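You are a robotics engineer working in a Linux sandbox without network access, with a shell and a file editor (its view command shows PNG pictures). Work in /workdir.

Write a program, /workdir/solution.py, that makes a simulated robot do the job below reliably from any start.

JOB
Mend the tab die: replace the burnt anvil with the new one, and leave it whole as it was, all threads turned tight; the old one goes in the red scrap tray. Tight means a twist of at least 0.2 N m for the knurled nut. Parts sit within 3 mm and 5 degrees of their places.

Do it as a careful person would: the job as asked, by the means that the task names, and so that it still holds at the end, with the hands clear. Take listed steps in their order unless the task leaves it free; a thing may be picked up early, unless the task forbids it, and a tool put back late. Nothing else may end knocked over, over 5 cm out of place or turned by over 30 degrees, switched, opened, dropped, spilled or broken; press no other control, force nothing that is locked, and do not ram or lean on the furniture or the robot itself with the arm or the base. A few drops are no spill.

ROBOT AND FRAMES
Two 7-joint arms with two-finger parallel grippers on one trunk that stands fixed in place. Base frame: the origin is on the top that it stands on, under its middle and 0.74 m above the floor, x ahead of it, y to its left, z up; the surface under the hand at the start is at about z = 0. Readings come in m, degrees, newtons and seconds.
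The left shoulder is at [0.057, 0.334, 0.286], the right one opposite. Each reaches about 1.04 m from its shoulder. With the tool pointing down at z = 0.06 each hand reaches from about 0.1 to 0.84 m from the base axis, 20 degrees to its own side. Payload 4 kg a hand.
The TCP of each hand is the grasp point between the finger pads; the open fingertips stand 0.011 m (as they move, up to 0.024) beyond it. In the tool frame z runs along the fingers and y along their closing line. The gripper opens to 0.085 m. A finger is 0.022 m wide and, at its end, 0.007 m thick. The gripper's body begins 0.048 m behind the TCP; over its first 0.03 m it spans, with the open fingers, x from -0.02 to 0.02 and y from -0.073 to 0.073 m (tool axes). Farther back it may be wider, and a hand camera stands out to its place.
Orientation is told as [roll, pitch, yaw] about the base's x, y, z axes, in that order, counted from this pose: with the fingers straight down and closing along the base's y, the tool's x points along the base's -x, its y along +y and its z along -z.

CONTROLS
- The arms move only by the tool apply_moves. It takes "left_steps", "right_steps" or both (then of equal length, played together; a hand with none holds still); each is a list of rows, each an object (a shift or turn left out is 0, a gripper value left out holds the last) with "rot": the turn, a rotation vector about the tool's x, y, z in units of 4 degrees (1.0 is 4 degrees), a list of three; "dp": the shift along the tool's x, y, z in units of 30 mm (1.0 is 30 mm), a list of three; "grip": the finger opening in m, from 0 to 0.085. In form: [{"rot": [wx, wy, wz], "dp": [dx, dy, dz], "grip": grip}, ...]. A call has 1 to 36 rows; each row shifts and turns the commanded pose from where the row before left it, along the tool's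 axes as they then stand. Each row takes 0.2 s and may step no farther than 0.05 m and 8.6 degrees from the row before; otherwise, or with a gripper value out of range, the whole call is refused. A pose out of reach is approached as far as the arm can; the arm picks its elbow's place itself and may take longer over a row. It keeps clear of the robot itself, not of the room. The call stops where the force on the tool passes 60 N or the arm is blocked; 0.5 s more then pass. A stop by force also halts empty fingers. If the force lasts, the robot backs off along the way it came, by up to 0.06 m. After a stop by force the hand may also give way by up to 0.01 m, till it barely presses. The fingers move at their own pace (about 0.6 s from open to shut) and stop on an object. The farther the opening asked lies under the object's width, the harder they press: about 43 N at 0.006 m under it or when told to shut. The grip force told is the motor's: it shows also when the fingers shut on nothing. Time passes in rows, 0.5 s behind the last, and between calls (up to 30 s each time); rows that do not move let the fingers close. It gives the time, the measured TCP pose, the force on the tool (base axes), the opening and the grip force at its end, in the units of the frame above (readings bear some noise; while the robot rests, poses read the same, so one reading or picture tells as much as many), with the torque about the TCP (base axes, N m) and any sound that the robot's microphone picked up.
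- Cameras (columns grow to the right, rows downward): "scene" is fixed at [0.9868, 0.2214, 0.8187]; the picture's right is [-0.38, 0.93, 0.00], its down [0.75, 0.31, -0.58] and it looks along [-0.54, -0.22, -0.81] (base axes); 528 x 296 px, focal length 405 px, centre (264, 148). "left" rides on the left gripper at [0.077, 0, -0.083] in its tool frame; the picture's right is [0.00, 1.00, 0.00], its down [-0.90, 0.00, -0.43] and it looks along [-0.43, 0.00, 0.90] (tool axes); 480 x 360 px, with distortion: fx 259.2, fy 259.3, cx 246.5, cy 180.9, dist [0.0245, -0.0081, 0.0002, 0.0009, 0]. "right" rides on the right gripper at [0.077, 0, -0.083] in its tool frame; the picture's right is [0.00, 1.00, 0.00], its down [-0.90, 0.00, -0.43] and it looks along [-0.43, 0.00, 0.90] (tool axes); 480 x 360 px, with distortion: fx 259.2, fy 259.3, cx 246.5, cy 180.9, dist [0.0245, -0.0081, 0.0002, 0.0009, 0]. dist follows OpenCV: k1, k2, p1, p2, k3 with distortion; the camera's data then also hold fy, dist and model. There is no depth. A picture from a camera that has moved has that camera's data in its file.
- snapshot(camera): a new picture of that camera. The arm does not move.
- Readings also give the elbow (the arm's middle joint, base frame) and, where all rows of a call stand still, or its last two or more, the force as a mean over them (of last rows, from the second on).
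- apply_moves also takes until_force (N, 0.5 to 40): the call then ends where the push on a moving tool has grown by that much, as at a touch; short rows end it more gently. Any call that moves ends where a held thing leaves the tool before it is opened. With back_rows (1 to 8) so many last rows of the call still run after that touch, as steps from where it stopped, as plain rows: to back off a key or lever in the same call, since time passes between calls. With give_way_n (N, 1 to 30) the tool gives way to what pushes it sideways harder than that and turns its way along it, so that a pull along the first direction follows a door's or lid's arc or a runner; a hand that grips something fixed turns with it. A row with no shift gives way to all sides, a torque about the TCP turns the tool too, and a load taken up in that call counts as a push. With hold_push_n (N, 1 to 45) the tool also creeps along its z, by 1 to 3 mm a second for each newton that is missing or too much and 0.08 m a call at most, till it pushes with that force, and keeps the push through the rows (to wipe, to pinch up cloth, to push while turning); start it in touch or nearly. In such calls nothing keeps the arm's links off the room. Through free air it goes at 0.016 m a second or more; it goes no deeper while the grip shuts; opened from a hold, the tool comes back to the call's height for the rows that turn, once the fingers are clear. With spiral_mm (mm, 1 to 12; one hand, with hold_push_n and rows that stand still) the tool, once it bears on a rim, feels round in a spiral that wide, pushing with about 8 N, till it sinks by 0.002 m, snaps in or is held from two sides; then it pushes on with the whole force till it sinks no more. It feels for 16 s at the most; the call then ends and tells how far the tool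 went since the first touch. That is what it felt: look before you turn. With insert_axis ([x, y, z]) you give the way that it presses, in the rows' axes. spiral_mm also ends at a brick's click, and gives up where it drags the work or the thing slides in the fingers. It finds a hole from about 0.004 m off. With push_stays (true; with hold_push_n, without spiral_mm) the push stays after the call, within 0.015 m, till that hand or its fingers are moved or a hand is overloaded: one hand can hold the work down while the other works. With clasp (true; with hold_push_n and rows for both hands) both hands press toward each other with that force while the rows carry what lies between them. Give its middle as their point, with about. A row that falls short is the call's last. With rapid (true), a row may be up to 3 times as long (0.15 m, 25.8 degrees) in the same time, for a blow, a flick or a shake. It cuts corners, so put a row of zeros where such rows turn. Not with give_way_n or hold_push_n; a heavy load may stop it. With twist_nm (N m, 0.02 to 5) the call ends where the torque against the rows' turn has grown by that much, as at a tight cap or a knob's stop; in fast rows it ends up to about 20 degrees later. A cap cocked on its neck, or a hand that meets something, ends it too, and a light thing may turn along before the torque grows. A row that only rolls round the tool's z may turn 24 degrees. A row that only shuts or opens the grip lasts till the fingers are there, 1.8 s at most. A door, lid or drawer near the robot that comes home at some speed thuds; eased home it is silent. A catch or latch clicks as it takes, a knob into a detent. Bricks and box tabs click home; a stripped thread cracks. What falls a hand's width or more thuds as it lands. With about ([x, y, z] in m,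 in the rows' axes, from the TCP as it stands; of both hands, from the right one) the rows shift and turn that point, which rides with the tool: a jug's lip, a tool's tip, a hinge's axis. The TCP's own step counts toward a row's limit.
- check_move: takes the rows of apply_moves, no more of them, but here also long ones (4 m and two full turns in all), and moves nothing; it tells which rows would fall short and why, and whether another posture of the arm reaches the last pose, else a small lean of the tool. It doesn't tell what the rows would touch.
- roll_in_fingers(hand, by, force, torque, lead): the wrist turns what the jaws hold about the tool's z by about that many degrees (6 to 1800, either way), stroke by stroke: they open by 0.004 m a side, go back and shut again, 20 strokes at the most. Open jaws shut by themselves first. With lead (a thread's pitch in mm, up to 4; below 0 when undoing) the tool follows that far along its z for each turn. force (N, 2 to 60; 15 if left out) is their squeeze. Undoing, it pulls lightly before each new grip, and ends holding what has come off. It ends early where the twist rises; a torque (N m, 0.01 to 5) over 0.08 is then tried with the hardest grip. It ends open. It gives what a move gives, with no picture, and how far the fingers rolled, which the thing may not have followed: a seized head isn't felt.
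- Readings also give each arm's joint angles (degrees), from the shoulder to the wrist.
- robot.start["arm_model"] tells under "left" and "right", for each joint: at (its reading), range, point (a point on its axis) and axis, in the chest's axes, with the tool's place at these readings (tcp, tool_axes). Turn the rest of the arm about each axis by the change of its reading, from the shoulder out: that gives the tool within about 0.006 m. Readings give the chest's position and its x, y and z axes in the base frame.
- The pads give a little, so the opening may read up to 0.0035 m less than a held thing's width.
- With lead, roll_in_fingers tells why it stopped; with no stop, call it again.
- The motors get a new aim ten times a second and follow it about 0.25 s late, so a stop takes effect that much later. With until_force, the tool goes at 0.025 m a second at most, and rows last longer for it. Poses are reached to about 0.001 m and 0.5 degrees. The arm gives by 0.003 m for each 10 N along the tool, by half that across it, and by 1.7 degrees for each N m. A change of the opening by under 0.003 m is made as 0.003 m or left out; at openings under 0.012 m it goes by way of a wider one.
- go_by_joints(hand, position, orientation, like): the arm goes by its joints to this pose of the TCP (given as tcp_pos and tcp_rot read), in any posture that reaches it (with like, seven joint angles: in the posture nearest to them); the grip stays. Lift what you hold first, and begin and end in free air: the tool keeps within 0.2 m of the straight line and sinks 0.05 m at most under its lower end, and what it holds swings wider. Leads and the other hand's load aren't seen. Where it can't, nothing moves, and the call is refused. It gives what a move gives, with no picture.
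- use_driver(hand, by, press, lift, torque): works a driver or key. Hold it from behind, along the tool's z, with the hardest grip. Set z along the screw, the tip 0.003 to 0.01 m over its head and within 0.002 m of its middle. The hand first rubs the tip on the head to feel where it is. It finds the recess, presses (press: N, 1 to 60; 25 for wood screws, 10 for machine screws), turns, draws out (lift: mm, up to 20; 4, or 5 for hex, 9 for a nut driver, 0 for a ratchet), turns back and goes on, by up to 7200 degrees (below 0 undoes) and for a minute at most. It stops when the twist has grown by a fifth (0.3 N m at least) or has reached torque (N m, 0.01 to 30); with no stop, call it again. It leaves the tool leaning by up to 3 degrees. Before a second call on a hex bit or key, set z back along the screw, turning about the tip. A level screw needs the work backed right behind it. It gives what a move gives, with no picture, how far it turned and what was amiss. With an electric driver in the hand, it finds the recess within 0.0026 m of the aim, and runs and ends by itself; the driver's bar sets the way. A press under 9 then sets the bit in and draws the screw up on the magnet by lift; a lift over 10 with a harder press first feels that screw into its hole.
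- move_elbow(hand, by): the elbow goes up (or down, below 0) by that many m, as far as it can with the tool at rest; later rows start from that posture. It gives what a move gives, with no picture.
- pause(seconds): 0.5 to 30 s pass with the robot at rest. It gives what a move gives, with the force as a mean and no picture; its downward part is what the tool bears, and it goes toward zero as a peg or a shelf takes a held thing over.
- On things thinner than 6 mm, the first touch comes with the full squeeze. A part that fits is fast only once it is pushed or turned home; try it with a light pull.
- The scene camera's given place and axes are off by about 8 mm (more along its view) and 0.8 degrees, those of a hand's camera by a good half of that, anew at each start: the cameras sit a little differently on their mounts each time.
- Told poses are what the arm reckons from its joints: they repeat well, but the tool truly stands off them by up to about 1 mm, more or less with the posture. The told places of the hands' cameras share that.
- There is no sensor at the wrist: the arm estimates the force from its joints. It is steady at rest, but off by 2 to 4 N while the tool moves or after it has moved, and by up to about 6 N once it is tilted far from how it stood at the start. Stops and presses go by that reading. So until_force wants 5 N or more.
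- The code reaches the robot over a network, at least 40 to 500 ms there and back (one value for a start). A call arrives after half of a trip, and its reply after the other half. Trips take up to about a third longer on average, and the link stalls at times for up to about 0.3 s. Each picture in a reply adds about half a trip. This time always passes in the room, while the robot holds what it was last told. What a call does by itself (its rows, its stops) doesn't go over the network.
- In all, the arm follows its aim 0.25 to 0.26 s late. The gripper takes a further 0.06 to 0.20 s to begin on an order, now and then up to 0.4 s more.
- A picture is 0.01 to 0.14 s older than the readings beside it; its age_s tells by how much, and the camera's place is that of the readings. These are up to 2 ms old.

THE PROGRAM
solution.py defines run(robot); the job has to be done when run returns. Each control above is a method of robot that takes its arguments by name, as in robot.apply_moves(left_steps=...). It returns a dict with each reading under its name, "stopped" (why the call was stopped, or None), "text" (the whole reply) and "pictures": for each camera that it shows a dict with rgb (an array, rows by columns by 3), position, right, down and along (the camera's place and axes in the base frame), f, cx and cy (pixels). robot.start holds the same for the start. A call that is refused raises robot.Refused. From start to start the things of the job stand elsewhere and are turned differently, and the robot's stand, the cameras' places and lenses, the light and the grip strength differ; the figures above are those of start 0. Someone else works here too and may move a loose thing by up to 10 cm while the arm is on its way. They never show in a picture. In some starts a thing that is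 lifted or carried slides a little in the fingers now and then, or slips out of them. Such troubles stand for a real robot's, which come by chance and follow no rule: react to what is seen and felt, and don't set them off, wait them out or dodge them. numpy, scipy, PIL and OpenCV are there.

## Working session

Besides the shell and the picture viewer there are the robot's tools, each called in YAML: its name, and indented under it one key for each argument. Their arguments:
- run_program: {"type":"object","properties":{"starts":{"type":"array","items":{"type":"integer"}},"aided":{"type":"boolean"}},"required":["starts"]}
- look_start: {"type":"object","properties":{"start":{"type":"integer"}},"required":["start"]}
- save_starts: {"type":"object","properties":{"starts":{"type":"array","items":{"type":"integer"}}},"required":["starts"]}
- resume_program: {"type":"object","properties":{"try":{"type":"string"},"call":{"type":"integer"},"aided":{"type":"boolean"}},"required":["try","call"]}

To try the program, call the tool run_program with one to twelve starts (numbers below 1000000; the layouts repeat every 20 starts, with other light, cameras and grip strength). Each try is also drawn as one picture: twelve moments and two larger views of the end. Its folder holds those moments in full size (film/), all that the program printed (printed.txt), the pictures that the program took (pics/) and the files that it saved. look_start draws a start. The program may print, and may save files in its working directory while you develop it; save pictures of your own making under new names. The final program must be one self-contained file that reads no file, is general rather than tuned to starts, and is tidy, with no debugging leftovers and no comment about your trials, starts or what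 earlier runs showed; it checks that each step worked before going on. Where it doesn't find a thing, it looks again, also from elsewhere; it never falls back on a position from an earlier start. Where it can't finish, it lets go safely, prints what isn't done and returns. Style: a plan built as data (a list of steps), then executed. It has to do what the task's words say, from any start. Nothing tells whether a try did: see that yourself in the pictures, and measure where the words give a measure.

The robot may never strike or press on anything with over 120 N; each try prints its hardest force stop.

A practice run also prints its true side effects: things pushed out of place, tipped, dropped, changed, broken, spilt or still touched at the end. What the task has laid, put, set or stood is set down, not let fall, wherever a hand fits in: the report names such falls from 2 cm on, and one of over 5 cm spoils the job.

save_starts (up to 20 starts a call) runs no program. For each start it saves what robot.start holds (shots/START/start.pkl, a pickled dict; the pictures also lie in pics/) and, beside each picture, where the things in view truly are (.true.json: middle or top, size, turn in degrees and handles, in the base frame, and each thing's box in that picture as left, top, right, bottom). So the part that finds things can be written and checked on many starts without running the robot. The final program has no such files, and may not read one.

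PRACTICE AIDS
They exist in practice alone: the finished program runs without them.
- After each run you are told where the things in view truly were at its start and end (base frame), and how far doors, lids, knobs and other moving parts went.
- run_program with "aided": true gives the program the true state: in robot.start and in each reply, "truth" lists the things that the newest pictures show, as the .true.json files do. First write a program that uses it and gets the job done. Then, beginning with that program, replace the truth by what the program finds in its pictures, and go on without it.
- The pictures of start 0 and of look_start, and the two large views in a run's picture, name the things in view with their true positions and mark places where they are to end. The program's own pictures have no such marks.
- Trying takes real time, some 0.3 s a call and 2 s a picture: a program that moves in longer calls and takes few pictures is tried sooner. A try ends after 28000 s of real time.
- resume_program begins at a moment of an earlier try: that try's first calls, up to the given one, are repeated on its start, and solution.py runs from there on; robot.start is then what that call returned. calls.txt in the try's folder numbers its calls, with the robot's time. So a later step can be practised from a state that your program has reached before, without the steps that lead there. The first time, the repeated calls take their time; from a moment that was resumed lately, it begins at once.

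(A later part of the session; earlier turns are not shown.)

```bash
cd /workdir && cat src/30_vision.py
```

```text
# ---------------------------------------------------------------------------
# Seeing: colour regions find a thing roughly, its edges give the exact pose.
# A "thing" is a pair of a part and its pose.
# ---------------------------------------------------------------------------

HAND_CAMERA = shift(0.0769, 0, -0.0835) @ spin(y=-25.5) @ spin(z=90)


class View:
    """One picture, with the pose of its camera and its pixels sorted by colour."""

    def __init__(self, picture, gap=None, mount=None, table_tint=None):
        self.lens = picture
        axes = np.stack([picture[key] for key in ("right", "down", "along")], 1)
        told = pose(picture["position"], Rotation.from_matrix(axes).as_rotvec(degrees=True))
        self.told, self.camera = told, told if mount is None else told @ mount
        self.tool = told @ inverse(HAND_CAMERA)
        self.fingers = [] if gap is None else [(Part("fingers", finger_shape(round(gap / MM))), self.tool)]
        rgb = np.asarray(picture["rgb"], np.float32)
        self.image = cv2.GaussianBlur(rgb, (0, 0), 0.6)
        self.size = np.array(rgb.shape[1::-1])

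        soft = cv2.GaussianBlur(rgb, (0, 0), 0.8) + 8
        tint = np.log(soft[..., :1] / soft[..., [2, 1]])
        bluish = (tint[..., 0] <= min(-0.2, np.percentile(tint[..., 0], 30)) + 0.05) & (soft[..., 2] > 60)
        self.table_tint = np.median(tint[bluish], 0) if table_tint is None else table_tint
        warm, reddish = np.moveaxis(tint - self.table_tint, 2, 0)
        table = (np.abs(warm) < 0.1) & (np.abs(reddish) < 0.07)
        self.brightness = np.median(soft[table].mean(1)) if table.sum() > 500 else 140.0
        self.light = soft.mean(2) / self.brightness
        pale = (warm > 0.18) & (reddish > 0.05) & (reddish < 0.7) & (self.light > 0.45)
        black = (self.light < 0.62) & (warm > 0.12) & (reddish > 0.05) & (reddish < 0.8)
        brown = (warm > 0.78) & (warm < 1.25) & (reddish > 0.38) & (reddish < 0.6)
        self.colours = {"table": table & (self.light > 0.45), "red": reddish > 0.7, "pale": pale,
                        "grey": pale & (warm < 0.62), "beige": pale & (warm > 0.35) & (warm < 1.0),
                        "gold": (warm > 0.7) & (reddish > 0.05) & (reddish < 0.75), "scorched": black | brown,
                        "dark": (self.light < 0.5) & (reddish < 0.7) | brown, "glare": pale & (rgb.min(2) > 195),
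                        "brass": (warm > 0.7) & (reddish > 0.05)}

    def project(self, points, camera=None):
        """Pixels of points of the base frame."""
        local = transform(inverse(self.camera if camera is None else camera), points)
        x, y = (local[..., :2] / np.maximum(local[..., 2:], 5 * MM)).T
        k1, k2, p1, p2, k3 = self.lens.get("dist", np.zeros(5))
        r = np.minimum(x * x + y * y, 3)
        scale = 1 + k1 * r + k2 * r ** 2 + k3 * r ** 3
        u = x * scale + 2 * p1 * x * y + p2 * (r + 2 * x * x)
        v = y * scale + 2 * p2 * x * y + p1 * (r + 2 * y * y)
        return np.stack([self.lens["cx"] - 0.5 + self.lens["f"] * u,
                         self.lens["cy"] - 0.5 + self.lens.get("fy", self.lens["f"]) * v], -1)

    def on_plane(self, pixel, height):
        """The point at this height that a pixel shows."""
        eye, aim = place_of(self.camera), np.array(pixel, float)
        for _ in range(3):
            ray = self.camera[:3, :3] @ np.r_[(aim - [self.lens["cx"], self.lens["cy"]]) / self.lens["f"], 1]
            point = eye + ray * (height - eye[2]) / min(ray[2], -0.05)
            aim += pixel - self.project(point)
        return point

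    def outlines(self, part, where, above=-1.0):
        solids = [transform(where, solid) for solid in part.shape.solids]
        return [self.project(solid) for solid in solids
                if solid[:, 2].max() > above and transform(inverse(self.camera), solid)[:, 2].min() > 2 * MM]

    def mirrors(self, part, where):
        """The outlines of those faces of the polished shoe in which the camera sees the table."""
        corners = transform(where, part.shape.solids[0]).reshape(2, 2, 2, 3)
        for axis, side in itertools.product(range(3), (0, 1)):
            face, normal = corners.take(side, axis).reshape(4, 3), where[:3, axis] * (2 * side - 1)
            sight = unit(face.mean(0) - place_of(self.camera))
            if sight @ normal < 0 and sight[2] - 2 * (sight @ normal) * normal[2] < 0.25:
                yield self.project(face)

    def fittings(self, part, where):
        """The outlines of the brass fittings under the shoe, if the camera sees that side."""
        below = transform(inverse(where), place_of(self.camera))[2] < 0
        return self.outlines(part, where)[1:] if below else []

    def cover(self, things, grow=0, corner=(0, 0), size=None, above=-1.0):
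        """The pixels that the things take up, in the picture or in a window of it."""
        outlines = [outline for thing in things for outline in self.outlines(*thing, above)]
        mask = painted(outlines, corner, self.size if size is None else size)
        return (cv2.dilate(mask, disc(grow)) if grow else mask) > 0

    def area(self, things):
        """How many pixels the things take up, also beyond the picture's border."""
        return self.cover(things, 0, -self.size, 3 * self.size).sum()

    def masked(self, others, above=-1.0):
        """The pixels of the fingers and of those pieces of other things that reach above a height."""
        return self.cover(self.fingers, 4) | self.cover(others, 3, above=above)

    def lookalikes(self, part, others):
        """The pixels of the fingers and of those other things that can be mistaken for a part."""
        if part.colour in ("red", "gold"):
            return self.masked([thing for thing in others if thing[0].colour == part.colour])
        unlike = (BASE, BAR, TRAY) if part is SHOE else (BASE,)
        return self.masked([thing for thing in others if thing[0] not in unlike])

    def likeness(self, things, hidden, masked, search=0):
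        """The best of the likenesses, and the shift in pixels at which it is found."""
        _, best, _, at = cv2.minMaxLoc(self.likenesses(things, hidden, masked, search))
        return best, np.array(at, float) - search

    def likenesses(self, things, hidden, masked, search):
        """How well the things' colours fit the picture, for each shift of up to `search` pixels.

        The last thing is in front. Hidden pixels do not count inside the things, masked ones
        not around them. A perfect fit that is wholly in sight scores 1.
        """
        outlines = [outline for thing in things for outline in self.outlines(*thing)]
        if not outlines or np.ptp(np.vstack(outlines), axis=0).max() > 3 * self.size.max():
            return np.full((2 * search + 1,) * 2, -1, np.float32)
        low, high = np.vstack(outlines).min(0), np.vstack(outlines).max(0)
        rim = int(np.clip(0.1 * (high - low).min(), 3, 8))
        corner, size = low.astype(int) - rim - 2, (high - low).astype(int) + 2 * rim + 6
        window = functools.partial(crop, corner=corner - search, size=size + 2 * search)
        seen, open_ground, table, glare = map(window, (~hidden, ~masked, self.colours["table"], self.colours["glare"]))
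        groups = {colour: [thing for thing in things if thing[0].colour == colour]
                  for colour in dict.fromkeys(part.colour for part, _ in reversed(things))}
        score, taken = 0, np.zeros(size[::-1], bool)
        for colour, group in groups.items():
            inside = self.cover(group, 0, corner, size) & ~taken
            around = cv2.dilate(inside.astype(np.uint8), disc(rim)) > cv2.dilate(inside.astype(np.uint8), disc(1))
            taken |= inside
            fitting = window(self.colours[colour])
            credit = np.maximum(fitting, 0.6 * glare) if colour == "gold" else fitting
            plain = 1.3 * credit - 0.7 * table - 0.3
            score += mean_under(seen * plain, inside)
            score -= mean_under(open_ground * fitting, around)
            if group[0][0] is SHOE:
                brass = painted(self.fittings(*group[0]), corner, size) & inside
                mirror = painted(self.mirrors(*group[0]), corner, size) & inside & ~brass
                for patch, worth in ((brass, window(self.colours["brass"]) + 0.3 * fitting - 0.5 * table),
                                     (mirror, 0.45 + 0.55 * fitting)):
                    score += mean_under(seen * (worth - plain), patch) * patch.sum() / max(inside.sum(), 1)
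        return score / len(groups)

    def blobs(self, colour, masked):
        """Middle, area and extent of the regions of one colour."""
        mask = cv2.morphologyEx((self.colours[colour] & ~masked).astype(np.uint8), cv2.MORPH_OPEN, disc(1))
        _, _, stats, middles = cv2.connectedComponentsWithStats(mask)
        return [(middle, stat[4], stat[2:4].max()) for middle, stat in zip(middles[1:], stats[1:]) if stat[4] >= 12]

    def share(self, colour, points, masked):
        """Which share of the points that are in sight has this colour (None if too few are)."""
        u, v = np.round(self.project(points)).astype(int).T
        inside = (u >= 0) & (v >= 0) & (u < self.size[0]) & (v < self.size[1])
        u, v = u[inside], v[inside]
        seen = self.colours[colour][v, u][~masked[v, u]]
        return seen.mean() if len(seen) >= 0.15 * len(points) else None

    def edges(self, things, others, reach, colour=None):
        """The visible edge points of the things, and the nearest edge in the picture for each.

        With a colour, only the things' outline is matched, to the border of that colour.
        """
        eye, rows = place_of(self.camera), []
        for part, where in things:
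            shape = part.shape
            points, sight = transform(where, shape.points), transform(inverse(where), eye) - shape.points
            facing = [(sight * face).sum(1) > 0 for face in (shape.face_a, shape.face_b)]
            underside = np.minimum(shape.face_a @ where[2, :3], shape.face_b @ where[2, :3]) < -0.5
            row = np.c_[points, shape.tangents @ where[:3, :3].T, np.where(underside, 0.4, 1.0)]
            rows.append(row[np.where(shape.smooth | bool(colour), facing[0] ^ facing[1], facing[0] | facing[1])])
        rows = np.vstack(rows)
        for part, where in [*things, *others, *self.fingers]:
            back, grow = inverse(where), 0.6 * MM if part.name == "fingers" else -0.3 * MM
            rows = rows[~part.shape.hides(transform(back, rows[:, :3]), transform(back, eye), grow)]
        pixels = self.project(rows[:, :3])
        inside = ((pixels > 3) & (pixels < self.size - 4)).all(1)
        rows, pixels = rows[inside], pixels[inside]
        normals = unit(self.project(rows[:, :3] + 0.1 * MM * rows[:, 3:6]) - pixels)[:, ::-1] * [1, -1]
        image = self.image * (140 / self.brightness)
        if colour:
            image = cv2.GaussianBlur(self.colours[colour].astype(np.float32) * 100, (0, 0), 0.8)
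        offsets, strengths = nearest_edges(image, pixels, normals, reach)
        return Edges(rows[:, :3], pixels + normals * offsets[:, None], normals,
                     rows[:, 6], np.clip((strengths - 3) / 14, 0, 1))


@dataclasses.dataclass
class Edges:
    points: np.ndarray
    pixels: np.ndarray
    normals: np.ndarray
    weights: np.ndarray
    strengths: np.ndarray

    def errors(self, pixels):
        return ((pixels - self.pixels) * self.normals).sum(1)


def disc(radius):
    return cv2.getStructuringElement(cv2.MORPH_ELLIPSE, (2 * radius + 1, 2 * radius + 1))


def painted(outlines, corner, size):
    """A window of a picture with the outlines filled in."""
    mask = np.zeros(size[::-1], np.uint8)
    for outline in outlines:
        hull = cv2.convexHull(np.round(np.clip(outline - corner, -9999, 9999) * 16).astype(np.int32))
        cv2.fillConvexPoly(mask, hull, 1, shift=4)
    return mask


def crop(mask, corner, size):
    """A window of a mask, with zeros where it lies outside."""
    move = np.float32([[1, 0, -corner[0]], [0, 1, -corner[1]]])
    return cv2.warpAffine(mask.astype(np.uint8), move, tuple(map(int, size)), flags=cv2.INTER_NEAREST)


def mean_under(values, stencil):
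    """The mean of the values under a stencil, for each place of the stencil."""
    stencil = (stencil / max(stencil.sum(), 1)).astype(np.float32)
    return cv2.matchTemplate(values.astype(np.float32), stencil, cv2.TM_CCORR)


def nearest_edges(image, pixels, normals, reach):
    """Along each normal, the offset and the strength of the most likely edge."""
    if not len(pixels):
        return np.zeros(0), np.zeros(0)
    steps = np.arange(-reach - 1, reach + 1.01, 0.5)
    line = pixels[:, None] + normals[:, None] * steps[:, None]
    along = (normals[:, ::-1] * [1, -1])[:, None]
    profile = np.mean([cv2.remap(image, (line + side * along).astype(np.float32), None, cv2.INTER_CUBIC,
                                 borderMode=cv2.BORDER_REPLICATE) for side in (-1.2, 0, 1.2)], 0)
    slope = np.linalg.norm(np.atleast_3d(profile[:, 2:] - profile[:, :-2]), axis=2)
    before, here, after, steps = slope[:, :-2], slope[:, 1:-1], slope[:, 2:], steps[2:-2]
    merit = np.sqrt(here) * np.exp(-0.75 * (steps / reach) ** 2) * (here >= before) * (here >= after)
    best = np.arange(len(pixels)), merit.argmax(1)
    bend = np.minimum(before[best] - 2 * here[best] + after[best], -1e-6)
    offsets = steps[best[1]] + np.clip(0.25 * (before[best] - after[best]) / bend, -0.5, 0.5)
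    return offsets, here[best] * (merit[best] > 0)


def fit(views, things, axes, reaches, others=(), frame=None, colour=None, remount=False):
    """Move the things as one until their edges lie on those in the pictures.

    `axes` names the free shifts (xyz) and turns (XYZ) in the axes of `frame`. With `remount`,
    the camera's seat on the hand is corrected as well. Gives the moved things and the share
    of their edges that is borne out.
    """
    free = ["xyzXYZ".index(axis) for axis in axes] + list(range(6, 12)) * remount
    for reach in reaches:
        found = [view.edges(things, others, reach, colour) for view in views]
        pivot = np.eye(4) if frame is None else frame.copy()
        pivot[:3, 3] = transform(things[-1][1], things[-1][0].shape.middle)

        def changes(values):
            full = np.zeros(12)
            full[free] = values
            return pivot @ pose(full[:3] * MM, full[3:6]) @ inverse(pivot), pose(full[6:9] * MM, full[9:])

        def errors(values):
            move, mount = changes(values)
            return np.concatenate([edges.errors(view.project(transform(move, edges.points), view.camera @ mount))
                                   for view, edges in zip(views, found)])

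        weights, strengths = (np.concatenate([getattr(edges, key) for edges in found])
                              for key in ("weights", "strengths"))
        values = least_squares(lambda x: np.r_[errors(x) * weights * strengths, 0.05 * x], np.zeros(len(free)),
                               loss="cauchy", f_scale=max(0.3, reach / 5), max_nfev=10).x
        support = (weights * strengths ** 0.5) @ np.exp(-errors(values) ** 2) / max(weights.sum(), 30)
        move, mount = changes(values)
        things = [(part, move @ where) for part, where in things]
        for view in views:
            view.camera = view.camera @ mount
    return things, support


def resting(part, turn, xy, floor=0.0):
    """The pose of a part that is turned so and rests on a level floor with its middle over xy."""
    middle = transform(turn, part.shape.middle)
    lowest = transform(turn, part.shape.corners)[:, 2].min()
    return shift(xy[0] - middle[0], xy[1] - middle[1], floor - lowest) @ turn


def sightings(view, part, others, possible, floor=0.0, company=()):
    """Likely poses of a part from its colour, as (likeness, pose), the best first, at `possible` places.

    `company` lists things that go with the part, posed in its frame.
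    """
    masked, found = view.lookalikes(part, others), []
    repeat = 360 if company else part.repeat
    least, most = 0.12 if part is SHOE else 0.25, 8 if company else 3

    def slid(where, offset):
        middle = transform(where, part.shape.middle)
        return shift(*(view.on_plane(view.project(middle) + offset, middle[2]) - middle)) @ where

    def likeness(where, search):
        things = [(mate, where @ offset) for mate, offset in company] + [(part, where)]
        return view.likeness(things, masked, masked, search)

    for pixel, area, extent in view.blobs(part.colour, masked):
        for stance in UPRIGHT if company else part.stances:
            height = np.ptp(transform(stance, part.shape.corners)[:, 2]) * (0.8 if part is SHOE else 0.5)
            xy = view.on_plane(pixel, floor + height)[:2]
            expected = view.cover([(part, resting(part, stance, xy, floor))]).sum()
            if not possible(xy) or not least < area / (expected + 1) < most:
                continue
            search = int(0.15 * extent + 0.5 * abs(area ** 0.5 - expected ** 0.5)) + 2
            for yaw in range(0, repeat if stance[2, 2] ** 2 > 0.5 else 360, 10):
                where = resting(part, spin(z=yaw) @ stance, xy, floor)
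                score, offset = likeness(where, search)
                found.append((score, slid(where, offset)))
    best = []
    for _, where in sorted(found, key=lambda item: -item[0])[:24]:
        tries = [resting(part, spin(z=yaw) @ where, transform(where, part.shape.middle), floor) for yaw in (-3, 0, 3)]
        score, offset, where = max(((*likeness(where, 3), where) for where in tries), key=lambda item: item[0])
        best.append((score, slid(where, offset)))
    return sorted(best, key=lambda item: -item[0])


def all_turns(part, step):
    """Turns spread evenly, about `step` degrees apart, over all the ways that a part can lie."""
    count = int(4 * math.pi / math.radians(step) ** 2)
    tilts = np.degrees(np.arccos(np.linspace(1, -1, count)))
    return [spin(z=137.5 * index) @ spin(y=tilt) @ spin(z=yaw)
            for index, tilt in enumerate(tilts) for yaw in range(0, part.repeat, step)]


def tumbled(views, part, others, near):
    """Likely poses of a part that may lie any way up and at any height, as (likeness, pose).

    The shoe is larger than all that looks like it, so it is also looked for in front of such things.
    """
    masks = [view.lookalikes(part, others) for view in views]
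    hidden = [view.masked([]) for view in views] if part is SHOE else masks
    for step, spread, spacing in ((30, 0.048, 0.004), (20, 0.016, 0.002)):
        grid = near + np.array(list(itertools.product(np.arange(-spread, spread + MM, spacing), repeat=3)))
        grid, found = grid[(grid[:, 2] > 0) & (grid[:, 2] < 0.12)], []
        shifts = [np.clip(view.project(grid) - view.project(near), -120, 120).round().astype(int) for view in views]
        for turn in all_turns(part, step):
            centred, total = turn @ shift(*-part.shape.middle), 0
            for view, inside, around, pixels in zip(views, hidden, masks, shifts):
                search = int(np.abs(pixels).max())
                scores = view.likenesses([(part, shift(*near) @ centred)], inside, around, search)
                total += scores[pixels[:, 1] + search, pixels[:, 0] + search] / len(views)
            total[grid[:, 2] + transform(centred, part.shape.corners)[:, 2].min() < -0.008] = -1
            found.append((total.max(), shift(*grid[total.argmax()]) @ centred))
        score, best = max(found, key=lambda item: item[0])
        if score < 0.15:
            return []
        near = transform(best, part.shape.middle)
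    return found


def seated(part, die):
    return die @ shift(*np.multiply(part.seat, MM))


def whole_die(die):
    return [(part, seated(part, die)) for part in (BASE, POSTS, KEEPER, NUT, SHOE, BAR)]


def spot_die(view):
    """The rough pose of the assembled die in one picture, with its likeness."""
    to_die = inverse(seated(BAR, np.eye(4)))
    company = [(Part(part.name, part.shape, "pale"), seated(part, to_die)) for part in (KEEPER, NUT, SHOE)]
    found = sightings(view, BAR, [], lambda xy: norm(xy) < 1.2, floor=BAR.seat[2] * MM, company=company)
    return (found[0][0], found[0][1] @ to_die) if found else (0.0, None)


def calibrate(views, die):
    """The die's exact pose and the camera's true seat, from views all round the die."""
    things = whole_die(die)
    bar = fit(views, things[-1:], "xyZ", (20, 10, 5), colour="red", remount=True)[0][0][1]
    things, support = fit(views, whole_die(bar @ inverse(seated(BAR, np.eye(4)))), "xyZ", (4, 2.5, 1.5, 1.5),
                          remount=True)
    return things[0][1], inverse(views[0].told) @ views[0].camera, support


def judge(views, part, where, others, axes, reaches=(4, 2, 1.5), frame=None):
    """Fit a part from this first guess; gives its score (about 1 at best) and its pose."""
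    things, support = fit(views, [(part, where)], axes, reaches, others, frame)
    top, likeness = transform(things[0][1], part.shape.corners)[:, 2].max(), []
    for view in views:
        hidden = view.masked(others, top - 3 * MM)
        in_sight = (view.cover(things) & ~hidden).sum() / max(view.area(things), 1)
        likeness.append(view.likeness(things, hidden, view.masked(others))[0] / max(in_sight, 0.4))
    return (support + np.mean(likeness)) / 2, things[0][1]


def sunk(part, where, others):
    """How deep a part at this pose would be sunk in the table or in the body of another thing."""
    skin = transform(where, part.shape.skin())
    depths = [-skin[:, 2].min()]
    for other, place in others:
        points = transform(inverse(place), skin)
        depths += [np.minimum(points - box[:, 0], box[:, 1] - points).min(1).max() for box in other.shape.boxes[:1]]
    return max(depths)


def right_way_round(views, part, where, last):
    """Of the poses in which the bar or the keeper has this outline, the likeliest, given its last pose.

    The bar's sockets tell its sides apart. The keeper looks the same from both; but a falling plate
    tumbles rather than spins, so if its ends have changed places, it has turned over.
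    """
    def evidence(where):
        along, _, upright = np.diag(inverse(last) @ where)[:3]
        if part is KEEPER:
            return 2 * along + upright
        return along + sum((view.edges([(SOCKETS, where)], [(part, where)], 2).strengths - 0.5).sum() for view in views)

    middle = shift(*part.shape.middle)
    turns = [spin(z=yaw) @ spin(y=flip) for yaw in range(0, 360, part.repeat) for flip in (0, 180)]
    return max((where @ middle @ turn @ inverse(middle) for turn in turns), key=evidence)


def nudged(part, where):
    """Poses round a pose, shifted along each of the part's axes and turned about each."""
    middle = shift(*part.shape.middle)
    sizes = np.clip(np.ptp(part.shape.corners, axis=0) / 6, 3 * MM, 8 * MM)
    nudges = [pose(xyz=step) for step in np.diag(sizes)] + [pose(turn=step) for step in 14 * np.eye(3)]
    return [where @ middle @ move @ inverse(middle) for nudge in nudges for move in (nudge, inverse(nudge))]


def locate(views, part, others, near, likely):
    """The pose of a part that is near a place, whichever way it lies; None if the views do not show it.

    `likely` lists poses that are worth a try, the last known first.
    """
    def close(place):
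        return norm(place[:2] - near[:2]) < 0.06

    def best(starts, axes, reaches):
        found = [judge(views, part, where, others, axes, reaches)
                 for where in starts if close(transform(where, part.shape.middle))]
        return max(((score - 40 * max(sunk(part, where, others) - 2 * MM, 0), where) for score, where in found),
                   key=lambda item: item[0], default=(0, None))

    seen = [item for view in views for item in sightings(view, part, others, close)]
    score, where = best(likely + distinct(seen, part), "xyZ", (4, 2, 1.5))
    if part is not TRAY:
        starts = likely + ([] if where is None else [where])
        if score < 0.66:
            starts += distinct(tumbled(views, part, others, near), part)
        free_score, free = best(starts, "xyzXYZ", (8, 4, 2, 1.5))
        while score < 0.66 and free_score > 0.3:
            better, nearby = best(nudged(part, free), "xyzXYZ", (6, 3, 1.5))
            if better < free_score + 0.01:
                break
            free_score, free = better, nearby
        if free_score > max(score + 0.05, 0.55) and not (score > 0.5 and same_pose(part, free, where, 2 * MM, 3)):
            score, where = free_score, free
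    if score <= 0.5:
        return None
    return right_way_round(views, part, where, likely[0]) if part in (BAR, KEEPER) else where


def distinct(found, part):
    """The best few poses of the (score, pose) pairs, without those that are just the same again."""
    kept = []
    for _, where in sorted(found, key=lambda item: -item[0]):
        if len(kept) < 14 and not any(same_pose(part, where, other, 6 * MM, 14) for other in kept):
            kept.append(where)
    return kept


def same_pose(part, a, b, distance, angle):
    change = inverse(a) @ b
    return (norm(place_of(change)) < distance and tilt_of(change) < angle
            and abs(math.remainder(yaw_of(change), part.repeat)) < angle)
```

```bash
cd /workdir && cat src/40_arm.py src/50_bench.py
```

```text
# ---------------------------------------------------------------------------
# The arm
# ---------------------------------------------------------------------------

WIDE = 0.085
UPPER_ARM, FOREARM, WRIST_TO_TCP = 0.421, 0.314, 0.310


def hand_pose(xyz, yaw, lean=(0, 0, 0)):
    """A tool that points down at this yaw and is then leant by a rotation vector."""
    return pose(xyz, lean) @ spin(z=yaw) @ DOWN


def lifted(where, height):
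    return shift(z=height) @ where


def drawn_back(tool, height):
    """The tool raised by a height along the faces of its pads: straight up if the fingers close level."""
    way = UP - tool[2, 1] * tool[:3, 1]
    return shift(*way * height / way[2]) @ tool


def yaw_and_lean(tool):
    _, _, z, w = Rotation.from_matrix((tool @ DOWN)[:3, :3]).as_quat()
    yaw = math.degrees(2 * math.atan2(z, w))
    return yaw, turn_of(tool @ DOWN @ spin(z=-yaw))


class Arm:
    """Moves one hand; each move is planned from the pose that was last read."""

    def __init__(self, robot, side):
        self.robot, self.side = robot, side
        self.sign = 1 if side == "left" else -1
        self.shoulder = np.add(robot.start["chest position"], robot.start["arm_model"][side]["point"][1])
        self.heard, self.offset, self.offsets = "", np.zeros(3), []
        self.read(robot.start)

    def read(self, reply):
        turn = Rotation.from_euler("xyz", reply[f"{self.side}_tcp_rot"], degrees=True)
        self.reading = np.array(reply[f"{self.side}_tcp_pos"])
        self.tool = pose(self.reading + self.offset, turn.as_rotvec(degrees=True)) @ DOWN
        self.gap = reply[f"{self.side}_finger_gap"]
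        self.joints = reply[f"{self.side}_joint angles"]
        self.stop = reply["stopped"] or ""
        self.heard += " ".join(line for line in reply["text"].splitlines() if "heard" in line)

    def align(self, tool):
        """Go by the tool's pose that comes with a picture, and shift later readings to agree with it."""
        self.offsets.append(place_of(tool) - self.reading)
        self.tool, self.offset = tool, np.median(self.offsets, 0)

    @property
    def twisted(self):
        """Whether the shoulder or the wrist has flipped over, which leaves the arm little range."""
        return self.joints[1] < -15 or abs(self.joints[4]) > 100 or self.joints[5] < 0

    def bearing(self, xyz):
        """The direction from the shoulder to a place."""
        return math.degrees(math.atan2(xyz[1] - self.shoulder[1], xyz[0] - self.shoulder[0]))

    def winding(self, tool):
        """How far the wrist is turned from its middle, where the camera is on the far side."""
        return wrap(yaw_and_lean(tool)[0] - self.bearing(place_of(tool)) - 180)

    def pointing(self, xyz, winding=0.0, lean=0.0):
        """The tool at a place, with the wrist so wound, and pointing outward by `lean`."""
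        bearing = self.bearing(xyz)
        return hand_pose(xyz, bearing + 180 + winding, transform(spin(z=bearing), [0, -lean, 0]))

    def reaches(self, tool):
        """A quick test of a pose: the wrist is ahead of the trunk, within its range, and not bent backward."""
        to_wrist = place_of(tool) - WRIST_TO_TCP * tool[:3, 2] - self.shoulder
        span = norm(to_wrist)
        if to_wrist[0] < 0.1 or not 0.27 < span < 0.715 or not -160 < self.sign * self.winding(tool) < 140:
            return False
        along = to_wrist / span
        foot = (span ** 2 + UPPER_ARM ** 2 - FOREARM ** 2) / (2 * span)
        elbow = foot * along + math.sqrt(UPPER_ARM ** 2 - foot ** 2) * unit(UP - along[2] * along)
        forearm = unit(to_wrist - elbow)
        bend = math.degrees(math.acos(np.clip(forearm @ tool[:3, 2], -1, 1)))
        return 12 < bend < 110 and np.cross(forearm, tool[:3, 2]) @ np.cross(UP, along) > 0

    def path(self, targets, step, turn):
        """Poses from the tool's own through the targets, with a short rest at each.

        The wrist turns the way that does not lead past its end.
        """
        poses = [self.tool]
        yaw, lean = yaw_and_lean(self.tool)
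        by_joint = self.bearing(place_of(self.tool)) + 180 - self.sign * self.joints[6]
        yaw = by_joint + wrap(yaw - by_joint)
        for target in targets:
            start, end = place_of(poses[-1]), place_of(target)
            new_yaw, new_lean = yaw_and_lean(target)
            change = wrap(new_yaw - yaw)
            if abs(change) > 15:
                change = self.bearing(end) + 180 + self.winding(target) - yaw
            angle = abs(change) + norm(new_lean - lean)
            count = max(1, math.ceil(norm(end - start) / step), math.ceil(angle / turn))
            for share in np.r_[1:count + 1, count, count] / count:
                poses.append(hand_pose(start + share * (end - start), yaw + share * change,
                                       lean + share * (new_lean - lean)))
            yaw, lean = yaw + change, new_lean
        return poses

    def rows(self, targets, step, turn):
        poses = self.path(targets, step, turn)
        changes = [inverse(a) @ b for a, b in zip(poses, poses[1:])]
        return [{"dp": (place_of(c) / 0.03).tolist(), "rot": (turn_of(c) / 4).tolist()} for c in changes]

    def can_follow(self, targets):
        """Ask the robot whether it could go through the targets."""
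        rows = [row for row in self.rows(targets, 0.15, 30) if norm(row["dp"] + row["rot"]) > 1e-6]
        try:
            return "fall short" not in self.robot.check_move(**{f"{self.side}_steps": rows[:36]})["text"]
        except self.robot.Refused:
            return False

    def play(self, rows, **options):
        for first in range(0, len(rows), 36):
            self.read(self.robot.apply_moves(**{f"{self.side}_steps": rows[first:first + 36]}, **options))
            if self.stop:
                break

    def move(self, *targets, step=0.04, grip=None, **options):
        """Go through the targets; True if the hand has arrived."""
        rows = self.rows(targets, step, 8.0)
        if grip is not None:
            rows[0]["grip"] = float(grip)
        self.play(rows, **options)
        distance, angle = apart(self.tool, targets[-1])
        if not self.stop and distance < 1.2 * MM and angle < 0.8:
            self.tool = targets[-1]
        return not self.stop and distance < 6 * MM and angle < 3

    def grip(self, gap):
        tool = self.tool
        self.play([{"grip": float(gap)}])
        if not self.stop and apart(tool, self.tool)[0] < 1.2 * MM:
            self.tool = tool

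    def feel_round(self):
        """Push lightly and feel round in a small spiral, until what is held sinks into its hole."""
        self.play([{"dp": [0, 0, 0]}] * 3, hold_push_n=10, spiral_mm=4)

    def press(self, force):
        self.play([{"dp": [0, 0, 0]}] * 12, hold_push_n=force)

    def roll(self, angle, **options):
        self.read(self.robot.roll_in_fingers(hand=self.side, by=angle, **options))

    def settle(self, reach=0.42, inward=0.05, height=0.44, yaw=170):
        """Lift the hand and bring it in front of its own shoulder, with the elbow up and the arm untwisted."""
        self.move(lifted(self.tool, height - self.tool[2, 3]))
        place = [self.shoulder[0] + reach, self.shoulder[1] - inward * self.sign, height]
        try:
            self.read(self.robot.go_by_joints(hand=self.side, position=place, orientation=[0, 0, yaw * self.sign],
                                              like=[10, 15, 0, 70, 0, 100, 170 - yaw]))
        except self.robot.Refused:
            print(f"The {self.side} hand stays where it is, lifted.")


# ---------------------------------------------------------------------------
# The bench: what is known to be where, and where there is room
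# ---------------------------------------------------------------------------

class Bench:
    """The poses of the things at rest, and a map of the table top that was seen bare."""

    CELL, CELLS = 2 * MM, 600

    def __init__(self, middle):
        self.places, self.doubtful = {}, set()
        self.corner = middle[:2] - self.CELL * self.CELLS / 2
        columns, rows = np.meshgrid(np.arange(self.CELLS), np.arange(self.CELLS))
        self.ground = np.c_[self.corner + self.CELL * np.c_[columns.ravel(), rows.ravel()], 0 * rows.ravel()]
        self.bare = np.zeros((self.CELLS, self.CELLS), np.uint8)

    def others(self, *parts):
        return [(part, where) for part, where in self.places.items() if part not in parts]

    def cells(self, points):
        return np.clip(np.round((points[:, :2] - self.corner) / self.CELL), 0, self.CELLS - 1).astype(np.int32)

    def lookup(self, grid, points):
        columns, rows = self.cells(points).T
        return grid[rows, columns]

    def note(self, view):
        """Mark what the view shows of the bare table; small blue patches are pictures or mirrors."""
        _, labels, stats, _ = cv2.connectedComponentsWithStats(view.colours["table"].astype(np.uint8))
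        areas = np.r_[0, stats[1:, 4]]
        table = (areas > max(0.25 * areas.max(), 5000))[labels].astype(np.uint8)
        pixels = view.project(self.ground).reshape(self.CELLS, self.CELLS, 2).astype(np.float32)
        self.bare |= cv2.remap(table, pixels, None, cv2.INTER_NEAREST)

    def put(self, part, where):
        """Record a thing; from now on its shape stands for it on the map."""
        self.places[part] = where
        self.doubtful.discard(part)
        self.bare |= self.footprints([(part, where)])

    def let_fall(self, part, where):
        """Record where a part should be that fell straight down from this pose."""
        self.suppose(part, lifted(where, -self.headroom(self.heights(part), transform(where, part.shape.skin()))))

    def suppose(self, part, where):
        """Record where a thing should be, until it has been looked at closely."""
        self.places[part] = where
        self.doubtful.add(part)

    def forget(self, place):
        """Something has changed here: the table counts as taken until it is seen bare again."""
        cv2.circle(self.bare, self.cells(place[None])[0].tolist(), int(0.05 / self.CELL), 0, -1)
        self.bare |= self.footprints(self.others())

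    def footprints(self, things):
        mask = np.zeros_like(self.bare)
        for part, where in things:
            for solid in part.shape.solids:
                cv2.fillConvexPoly(mask, cv2.convexHull(self.cells(transform(where, solid))), 1)
        return cv2.dilate(mask, disc(4))

    def unknown(self, radius):
        """The patches of at least this radius where the table was never seen bare."""
        inner = cv2.distanceTransform(1 - self.bare, cv2.DIST_L2, 3) * self.CELL > radius
        return cv2.distanceTransform(np.uint8(~inner), cv2.DIST_L2, 3) * self.CELL <= radius

    def outskirts(self):
        """How far each cell lies behind the first large unknown patch, as seen from the die."""
        middle, radius = (self.CELLS / 2,) * 2, int(0.71 * self.CELLS)
        rays = cv2.warpPolar(np.uint8(self.unknown(0.06)), (radius, 2000), middle, radius, cv2.WARP_FILL_OUTLIERS)
        depth = np.maximum.accumulate(rays, axis=1).cumsum(1).astype(np.float32) * self.CELL
        return cv2.warpPolar(depth, self.bare.shape, middle, radius, cv2.WARP_INVERSE_MAP | cv2.WARP_FILL_OUTLIERS)

    def hills(self):
        """Heights that stand for whatever may be where the table was never seen bare."""
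        depth = cv2.distanceTransform(np.uint8(self.unknown(self.CELL)), cv2.DIST_L2, 3) * self.CELL
        return cv2.dilate(np.minimum(2.5 * np.maximum(depth, self.outskirts()), 0.28), disc(2))

    def heights(self, *without):
        """The heights of the known things over the table."""
        heights = np.zeros(self.bare.shape, np.float32)
        for part, where in self.others(*without):
            for solid in part.shape.solids:
                corners, top = transform(where, solid), np.zeros_like(heights)
                cv2.fillConvexPoly(top, cv2.convexHull(self.cells(corners)), corners[:, 2].max())
                heights = np.maximum(heights, top)
        return heights

    def relief(self, *without):
        """The heights that the hand has to clear, with some room to spare round everything."""
        return np.maximum(cv2.dilate(self.heights(*without), disc(2)), self.hills())

    def headroom(self, relief, points):
        return (points[:, 2] - self.lookup(relief, points)).min()

    def open_along(self, way, points, margin):
        """Whether the points can come from afar against this direction, past all known things."""
        for part, where in self.others():
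            local, direction = transform(inverse(where), points), unit(way @ where[:3, :3])
            radius = np.linalg.norm(part.shape.corners, axis=1).max() + 0.01
            near = local[np.linalg.norm(np.cross(local, direction), axis=1) < radius]
            if part.shape.hides(near, near + direction, margin).any():
                return False
        return True

    def open_places(self, footprint, without):
        """Shifts that bring a footprint onto the bare table, the best first: short, and with room to spare."""
        room = cv2.distanceTransform((self.relief(without) <= 0).astype(np.uint8), cv2.DIST_L2, 3) * self.CELL
        ranked = []
        for offset in itertools.product(np.arange(-0.3, 0.31, 0.015), repeat=2):
            least = self.lookup(room, footprint[:, :2] + offset).min()
            if least > 0.012:
                ranked.append((norm(offset) - 4 * min(least, 0.035), offset))
        return [offset for _, offset in sorted(ranked)]
```

```bash
cd /workdir && cat src/55_grasps.py src/70_plan.py
```

```text
# ---------------------------------------------------------------------------
# Ways to hold a part
# ---------------------------------------------------------------------------

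PITCHES = (0, 18, -18, 30, -30, 36, -36, 54, -54, 60, -60)


@dataclasses.dataclass
class Grasp:
    tool: np.ndarray        # the tool's pose in the part's frame
    width: float
    slack: float = 0.016    # by how much the open fingers stand wider
    is_handle: bool = False

    @property
    def opening(self):
        return self.width + self.slack


def handles(part):
    """The grasps with which a part goes into the die and out of it."""
    turns = range(0, 360, 15) if part is NUT else (180, 0)
    return [Grasp(part.handle(turn), part.width * MM, is_handle=True) for turn in turns]


def closing_lines(part, where):
    """The ways in which the fingers may close on a part: along its axes, and along their level parts."""
    for axis in np.vstack([circle(16 if part is NUT else 4), UP, -UP]) @ where[:3, :3].T:
        if abs(axis[2]) < 0.85:
            yield unit(axis * [1, 1, 0])
        if 0.15 < abs(axis[2]) < 0.72:
            yield axis


def free_grasps(part, where):
    """Grasps of a part whichever way it lies, as (merit, grasp), in groups that turn the tool alike.

    The fingers close on two patches that face each other, where the part does not taper.
    """
    skin, middle = transform(where, part.shape.skin(1.5 * MM)), transform(where, part.shape.middle)
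    skin = skin[::1 + len(skin) // 3000]
    for line, pitch in itertools.product(closing_lines(part, where), PITCHES):
        frame = hand_pose(middle, math.degrees(math.atan2(-line[0], line[1])))
        frame = frame @ spin(x=-math.degrees(math.asin(line[2]))) @ spin(y=pitch)
        points, group = transform(inverse(frame), skin), []
        for across, depth in itertools.product(np.arange(-36, 37, 3) * MM, np.arange(-18, 13, 1.5) * MM):
            near = points[(np.abs(points[:, 0] - across) < 12.5 * MM) & (points[:, 2] < depth - MM)]
            held = near[np.abs(near[:, 0] - across) < 10 * MM]
            if len(held) < 8 or np.ptp(near[:, 1]) > np.ptp(held[:, 1]) + 1.5 * MM:
                continue
            low, high = held[:, 1].min(), held[:, 1].max()
            patches = held[held[:, 1] < low + MM], held[held[:, 1] > high - MM]
            contact = [patch.mean(0)[[0, 2]] for patch in patches]
            if not 0.007 < high - low < 0.066 or norm(contact[0] - contact[1]) > 0.45 * (high - low):
                continue
            bite = min(min(np.ptp(patch[:, [0, 2]], axis=0).min() for patch in patches), 0.008)
            merit = bite / 0.008 - abs(pitch) / 200 - norm(np.mean(contact, 0)) / 0.05 - abs(across) / 0.1
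            tool = frame @ shift(across, (low + high) / 2, depth - tip_length(high - low))
            if min(depth - z for _, z in contact) > 2.5 * MM:
                group.append((merit, Grasp(inverse(where) @ tool, high - low)))
        yield sorted(group, key=lambda item: -item[0])


def stance_for(part, grasp):
    """The best stance in which a part so held can be put on the table, and how much is then left to do."""
    fingers = transform(grasp.tool, np.vstack([finger_shape(round(gap / MM)).corners
                                               for gap in (grasp.width, grasp.opening)]))
    tipping = spin(x=part.tipping), spin(x=-part.tipping)
    ranks = (UPRIGHT, 0), (tipping, 0.9), (ON_END, 1.5), (ON_SIDE, 2), (UPSIDE_DOWN, 3)
    for stance, rest in ((stance, rest) for stances, rest in ranks for stance in stances):
        up = stance[2, :3]
        if -grasp.tool[:3, 2] @ up > 0.45 and (fingers @ up).min() > (part.shape.corners @ up).min() + 1.5 * MM:
            return stance, rest
    return None, None


# ---------------------------------------------------------------------------
# The plan
# ---------------------------------------------------------------------------

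PLAN = [
    ("find the die", Job.survey),
    ("find the new anvil", Job.find, NEW),
    ("find the scrap tray", Job.find, TRAY),
    ("take off the stop bar", Job.take_off, BAR),
    ("take off the upper shoe", Job.take_off, SHOE),
    ("undo the knurled nut", Job.take_off, NUT),
    ("take off the keeper plate", Job.take_off, KEEPER),
    ("tell the burnt anvil from the sound one", Job.tell_anvils_apart),
    ("put the burnt anvil in the scrap tray", Job.scrap, BURNT),
    ("set the new anvil in its pocket", Job.refit, NEW),
    ("see that the sound anvil is still in its pocket", Job.refit, SOUND),
    ("put back the keeper plate", Job.refit, KEEPER),
    ("turn the knurled nut tight", Job.screw_on, NUT),
    ("put back the upper shoe", Job.refit, SHOE),
    ("press the stop bar home", Job.snap_on, BAR),
    ("see that the burnt anvil is still in the tray", Job.scrap, BURNT),
    ("take the hand clear", Job.stand_clear),
]
ATTEMPTS = 7


def attempt(job, title, action, *arguments):
    """Carry out one step, again after trouble of any kind; True once it has worked."""
    for count in range(ATTEMPTS):
        try:
            if count:
                job.recover()
            action(job, *arguments)
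            return True
        except Exception as trouble:
            print(f"{title}: {trouble}")
    return False


def run(robot):
    job = Job(robot)
    for index, step in enumerate(PLAN):
        if not attempt(job, *step):
            attempt(job, "let go", Job.let_go)
            print("Not done: " + "; ".join(title for title, *_ in PLAN[index:]) + ".")
            return
    print("The die is mended.")
```

```bash
cd /workdir && sed -n 1,330p src/60_job.py
```

```text
# ---------------------------------------------------------------------------
# Moving about over the bench, and looking
# ---------------------------------------------------------------------------

class Worker:
    def __init__(self, robot):
        self.robot = robot
        self.arm = self.bench = self.die = self.mount = self.table_tint = None
        self.held = self.grasp = self.planned_grasp = None
        self.views, self.seats, self.out_of_reach = [], {}, []
        self.used_places = collections.defaultdict(list)

    def held_pose(self, tool=None):
        return (self.arm.tool if tool is None else tool) @ inverse(self.grasp.tool)

    def load(self, gap=None):
        """Points on the hand and on what it holds, in the tool's frame."""
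        points = hand_points(self.arm.gap if gap is None else gap)
        if self.held is None:
            return points
        return np.vstack([points, transform(inverse(self.grasp.tool), self.held.shape.skin())])

    def check_hold(self):
        if self.held and ("left the tool" in self.arm.stop or self.arm.gap < self.grasp.width - 4.5 * MM):
            part, where, self.held = self.held, self.held_pose(), None
            if norm((where - self.seats[part])[:2, 3]) < 0.004:
                self.bench.suppose(part, lifted(where, (self.seats[part] - where)[2, 3]))
            else:
                self.bench.let_fall(part, where)
            raise Trouble(f"the {part.name} slipped out of the fingers")

    def move(self, *targets, **options):
        arrived = self.arm.move(*targets, **options)
        self.check_hold()
        return arrived

    def rise(self, height):
        return self.move(lifted(self.arm.tool, height), step=0.008)

    def hover(self, target, gap=None, margin=0.02):
        """Go over everything to the target, or as near above it as leaves the margin.

        A held part is taken round tall things, so that it is never higher than need be.
        """
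        arm, relief = self.arm, self.bench.relief()
        points = np.vstack([self.load(), self.load(gap)])

        def needed(tool):
            return tool[2, 3] - self.bench.headroom(relief, transform(tool, points))

        def level(way):
            return max(map(needed, arm.path(way, 0.008, 5))) + max(margin, 0.012)

        def cost(way):
            return level(way) + 0.1 * sum(norm((b - a)[:2, 3]) for a, b in zip([arm.tool] + way, way))

        end = lifted(target, max(0, needed(target) + margin - target[2, 3]))
        detours = [shift(*0.1 * side) @ tool for tool in (arm.tool, end) for side in circle(12) if self.held]
        way = min([[end]] + [[tool, end] for tool in detours if self.can_reach(tool)], key=cost)
        height = level(way)
        route = [lifted(tool, max(0, height - tool[2, 3])) for tool in [arm.tool] + way
                 if tool[2, 3] < height - MM or any(tool is detour for detour in detours)] + [end]
        if not self.move(*route, step=0.025 if self.held else 0.04, grip=gap):
            if arm.stop:
                raise Trouble(f"the hand did not get there ({arm.stop})")
            if not arm.twisted:
                self.out_of_reach.append(target)
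            raise OutOfReach("the hand did not get there")

    def feel_down(self, target, beyond, force):
        """Go down to the target and on by `beyond`, until a touch. Gives the height left over it."""
        self.move(drawn_back(target, self.arm.tool[2, 3] - target[2, 3]), step=0.01)
        self.move(drawn_back(target, -beyond), step=0.002, until_force=force)
        return self.arm.tool[2, 3] - target[2, 3]

    def can_reach(self, tool):
        return (self.arm.reaches(tool) and self.arm.reaches(lifted(tool, 0.04))
                and not any(same_pose(BASE, tool, other, 0.03, 8) for other in self.out_of_reach))

    def fits(self, tool, gap, hills, margin=0.003):
        """Whether the open hand can come down to this pose."""
        points = transform(tool, hand_points(gap))
        return (self.can_reach(tool) and points[:, 2].min() > MM and self.bench.headroom(hills, points) > 0
                and self.bench.open_along(place_of(drawn_back(tool, 1) - tool), points[points[:, 2] < 0.16], margin))

    def look(self):
        picture = self.robot.snapshot(camera=self.arm.side)["pictures"][self.arm.side]
        view = View(picture, self.arm.gap, self.mount, self.table_tint)
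        self.arm.align(view.tool)
        if self.mount is not None:
            self.bench.note(view)
        self.views = self.views[-7:] + [view]
        return view

    def viewpoint(self, xyz, winding, offset):
        """The tool at an offset from a place that it points at; it leans if the place is far or near."""
        for lean, unwind in itertools.product((0, 10, -10, 20, 30, 40), (1, 0.7)):
            tool = self.arm.pointing(xyz, winding * unwind, lean) @ shift(*offset)
            if self.can_reach(tool):
                return tool
        raise OutOfReach("a place is out of the hand camera's reach")

    def look_at(self, xyz, winding=0.0, distance=0.12):
        if self.arm.twisted and self.held is None:
            self.arm.settle()
        self.hover(self.viewpoint(xyz, winding, (0.1 * distance - 0.012, 0, -distance)), None if self.held else WIDE)
        return self.look()

    def in_view(self, view, *without):
        """The things that can hide or be mistaken for others in a view."""
        held = [(self.held, self.held_pose(view.tool))] if self.held and self.held not in without else []
        return self.bench.others(*without) + held


# ---------------------------------------------------------------------------
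# Finding things
# ---------------------------------------------------------------------------

SURVEY = [(0, (0.05, 0.0, -0.26)), (-110, (0.03, -0.07, -0.22)), (-55, (0.0, 0.05, -0.17)),
          (0, (0.01, -0.07, -0.19)), (55, (0.0, -0.05, -0.17)), (110, (0.03, 0.07, -0.22))]


class Finder(Worker):
    def survey(self):
        """Find the die, bring the hand on its nut's side over it, and measure it from all sides."""
        pictures = self.robot.start["pictures"] if self.arm is None else {}
        score, die = 0, None
        for camera in ("scene", "left", "right"):
            picture = pictures.get(camera) or self.robot.snapshot(camera=camera)["pictures"][camera]
            score, die = max((score, die), spot_die(View(picture)), key=lambda found: found[0])
            if score > 0.55:
                break
        if self.arm is None:
            arms = [Arm(self.robot, side) for side in ("left", "right")]
            if score > 0.35:
                arms.sort(key=lambda arm: norm(arm.shoulder - transform(die, [0, 0.1, 0])))
            self.arm, spare = arms
            spare.settle(0.26, 0, 0.47, 60)
            self.arm.settle()
        die = self.sweep_for_die(die if score > 0.35 else None)
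        views = [self.look() for winding, offset in SURVEY
                 if self.move(self.viewpoint(place_of(die), winding, offset))]
        if len(views) < 4:
            raise Trouble("the die cannot be seen from enough sides")
        self.die, mount, support = calibrate(views, die)
        if support < 0.5:
            raise Trouble("the pictures do not agree on where the die is")
        self.views, self.mount, self.table_tint = views, mount, views[0].table_tint
        self.bench = Bench(place_of(self.die))
        for view in views:
            self.bench.note(view)
        self.seats = dict(whole_die(self.die))
        for part, where in self.seats.items():
            self.bench.put(part, where)
        self.assign_pockets(0)

    def sweep_for_die(self, rough):
        """The die's pose from the hand camera, high over its rough place or else over the whole bench."""
        places = [] if rough is None else [place_of(rough)]
        places += [self.arm.shoulder * [1, 1, 0] + transform(spin(z=-self.arm.sign * bearing), [0.48, 0, 0])
                   for bearing in (0, 30, -30)]
        for place in places:
            if self.move(self.viewpoint(place, 0, (0.04, 0, -0.30)), grip=WIDE):
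                score, die = spot_die(self.look())
                if score > 0.45:
                    return die
        raise Trouble("the die is nowhere to be seen")

    def assign_pockets(self, burnt):
        self.seats[BURNT] = self.seats[NEW] = self.die @ shift(*np.multiply(POCKETS[burnt], MM))
        self.seats[SOUND] = self.die @ shift(*np.multiply(POCKETS[1 - burnt], MM))
        for part in (BURNT, SOUND):
            self.bench.put(part, self.seats[part])

    def tell_anvils_apart(self):
        """The burnt anvil is the one with the dark top."""
        top = np.array(list(itertools.product((-2, 0, 2), (-3, 0, 3), [27.5])))
        for winding in (0, 60, -60):
            view = self.look_at(transform(self.die, [0, 0, 0.05]), winding, 0.1)
            pixels = [view.project(transform(self.die, (top + pocket) * MM)).round().astype(int) for pocket in POCKETS]
            light = [np.median(view.light[v, u]) for u, v in map(np.transpose, pixels)]
            if min(light) < 0.6 * max(light):
                return self.assign_pockets(int(np.argmin(light)))
        raise Trouble("neither anvil looks burnt")

    def find(self, part):
        """Measure where a part is now. If it is not where it was, look about for it."""
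        tried = []
        for guess in self.leads(part):
            if len(tried) < 10 and not any(norm((guess - other)[:2]) < 0.02 for other in tried):
                tried.append(guess)
                where = None
                with contextlib.suppress(OutOfReach):
                    where = self.inspect(part, guess)
                if where is not None:
                    self.bench.put(part, where)
                    return where
        raise Trouble(f"the {part.name} is nowhere to be seen")

    def leads(self, part):
        """Places worth a close look: the last known, then those seen in ever more pictures."""
        middle = place_of(self.die)
        last = self.bench.places.get(part)
        if last is not None:
            yield transform(last, part.shape.middle)
        yield from self.glimpses(part, self.views if last is None else self.views[-3:])
        places = [middle if last is None else place_of(last) * [1, 1, 0], middle]
        places += [transform(self.die, 0.17 * side) for side in circle(6)]
        for place, winding in zip(places, itertools.cycle((0, 90, -90))):
            with contextlib.suppress(OutOfReach):
                self.look_at(place, winding, 0.25)
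                yield from self.glimpses(part, self.views[-1:])

    def glimpses(self, part, views):
        """Places within the die's surroundings where the views show something like the part."""
        outskirts = self.bench.outskirts()

        def possible(xy):
            return norm(xy - self.die[:2, 3]) < 0.38 and self.bench.lookup(outskirts, xy[None])[0] < 0.02

        found = [item for view in views for item in sightings(view, part, self.in_view(view, part), possible)[:12]]
        return [transform(where, part.shape.middle) for score, where in sorted(found, key=lambda item: -item[0])
                if score > 0.25]

    def inspect(self, part, guess):
        """Look closely at a place; gives the part's pose if it is there, whichever way it lies."""
        last = self.bench.places.get(part)
        winding = 0 if last is None or part is NUT else self.arm.winding(last @ part.handle(180))
        winding = winding if abs(winding) < 90 else wrap(winding + 180)
        distance = 0.16 if part is TRAY else 0.12
        views = [self.look_at(guess, winding, distance)]
        others = self.in_view(views[0], part)
        if last is not None and part not in self.bench.doubtful:
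            score, where = judge(views, part, last, others, "xyZ")
            if score > 0.6 and same_pose(part, where, last, 2 * MM, 4):
                return where
        if part is not TRAY:
            views += [self.look_at(guess, 0.4 * winding + turn, distance) for turn in (-75, 75)]
        likely = [where for where in (last, self.seats.get(part)) if where is not None]
        return locate(views, part, others, guess, likely)

    def confirm(self, part):
        """Make sure from where the hand is that a part has not been moved; gives its pose as seen."""
        view, where = self.look(), self.bench.places[part]
        score, seen = judge([view], part, where, self.in_view(view, part), "xyZ", (3, 1.5))
        if score < 0.4 or not same_pose(part, seen, where, 3 * MM, 8):
            self.bench.suppose(part, where)
            raise Trouble(f"the {part.name} is no longer where it was")
        return seen

    def check_grasp(self):
        """Measure how far the held part has slid along the fingers."""
        view, found = self.look(), []
        for slide in np.arange(-3, 13, 3) * MM:
            score, where = judge([view], self.held, self.held_pose(view.tool @ shift(z=slide)),
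                                 self.bench.others(), "z", (3, 1.5), view.tool)
            found.append((score - 6 * apart(where, self.held_pose(view.tool))[0], where))
        score, where = max(found, key=lambda item: item[0])
        if score > 0.3:
            self.grasp = dataclasses.replace(self.grasp, tool=inverse(where) @ view.tool)
        return view

    def in_seat(self, part, distance=0.002, angle=4):
        return same_pose(part, self.bench.places[part], self.seats[part], distance, angle)

    def stands_on_table(self, part):
        where = self.bench.places[part]
        return tilt_of(where) < 2 and where[2, 3] < 0.003


# ---------------------------------------------------------------------------
# Taking things and setting them down
# ---------------------------------------------------------------------------

class Handler(Finder):
    def come_over(self, part, grasp):
        """Bring the open fingers round a part, after a last look at it from just above."""
        where = self.bench.places[part]
        tool = where @ grasp.tool
        top = transform(where, part.shape.corners)[:, 2].max()
        tips = transform(tool, hand_points(grasp.opening))[:, 2].min()
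        self.hover(drawn_back(tool, top - tips + 0.008), grasp.opening, margin=0.004)
        seen = self.confirm(part)
        if part is NUT:
            seen = shift(*(place_of(seen) - place_of(where))) @ where
        self.bench.suppose(part, seen)
        if self.feel_down(seen @ grasp.tool, 0, 10) > 2 * MM:
            self.bench.forget(place_of(seen))
            raise Trouble(f"the fingers met something beside the {part.name}")
        return seen

    def take(self, part, grasp):
        where = self.come_over(part, grasp)
        self.arm.grip(0)
        if abs(self.arm.gap - grasp.width) > 3.5 * MM:
            raise Trouble(f"the fingers did not shut on the {part.name}")
        self.lift(part, dataclasses.replace(grasp, tool=inverse(where) @ self.arm.tool), grasp)

    def lift(self, part, grasp, planned_grasp):
        where = self.bench.places.pop(part)
        self.held, self.grasp, self.planned_grasp = part, grasp, planned_grasp
        if not self.rise(0.03 if part is BAR else 0.02):
            self.held = None
            self.bench.suppose(part, where)
            raise Trouble(f"the {part.name} does not come free")

    def release(self, where):
        part, self.held = self.held, None
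        self.arm.grip(self.grasp.opening)
        self.bench.put(part, where)
        self.move(drawn_back(self.arm.tool, 0.035), step=0.008)

    def seat_for(self, part, grasp, winding):
        """Of a part's equal seats in the die, the one at which the wrist is wound nearest to this."""
        seats = [self.seats[part] @ spin(z=turn) for turn in part.turns]
        return min(seats, key=lambda seat: abs(self.arm.winding(seat @ grasp.tool) - winding))

    def best_handle(self, part):
        """A handle that the hand can take now and bring to the part's seat, or None."""
        where, hills = self.bench.places[part], self.bench.hills()
        standing = self.stands_on_table(part)
        grasps = [grasp for grasp in handles(part)
                  if self.can_reach(self.seat_for(part, grasp, 0) @ grasp.tool) and self.can_reach(where @ grasp.tool)
                  and (self.in_seat(part, 0.008) or standing and self.fits(where @ grasp.tool, grasp.opening, hills))]
        return min(grasps, key=lambda grasp: abs(self.arm.winding(where @ grasp.tool)), default=None)

    def fetch(self, part):
        """Take a part that was just found by a handle, after shifting it or standing it up if that is needed."""
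```

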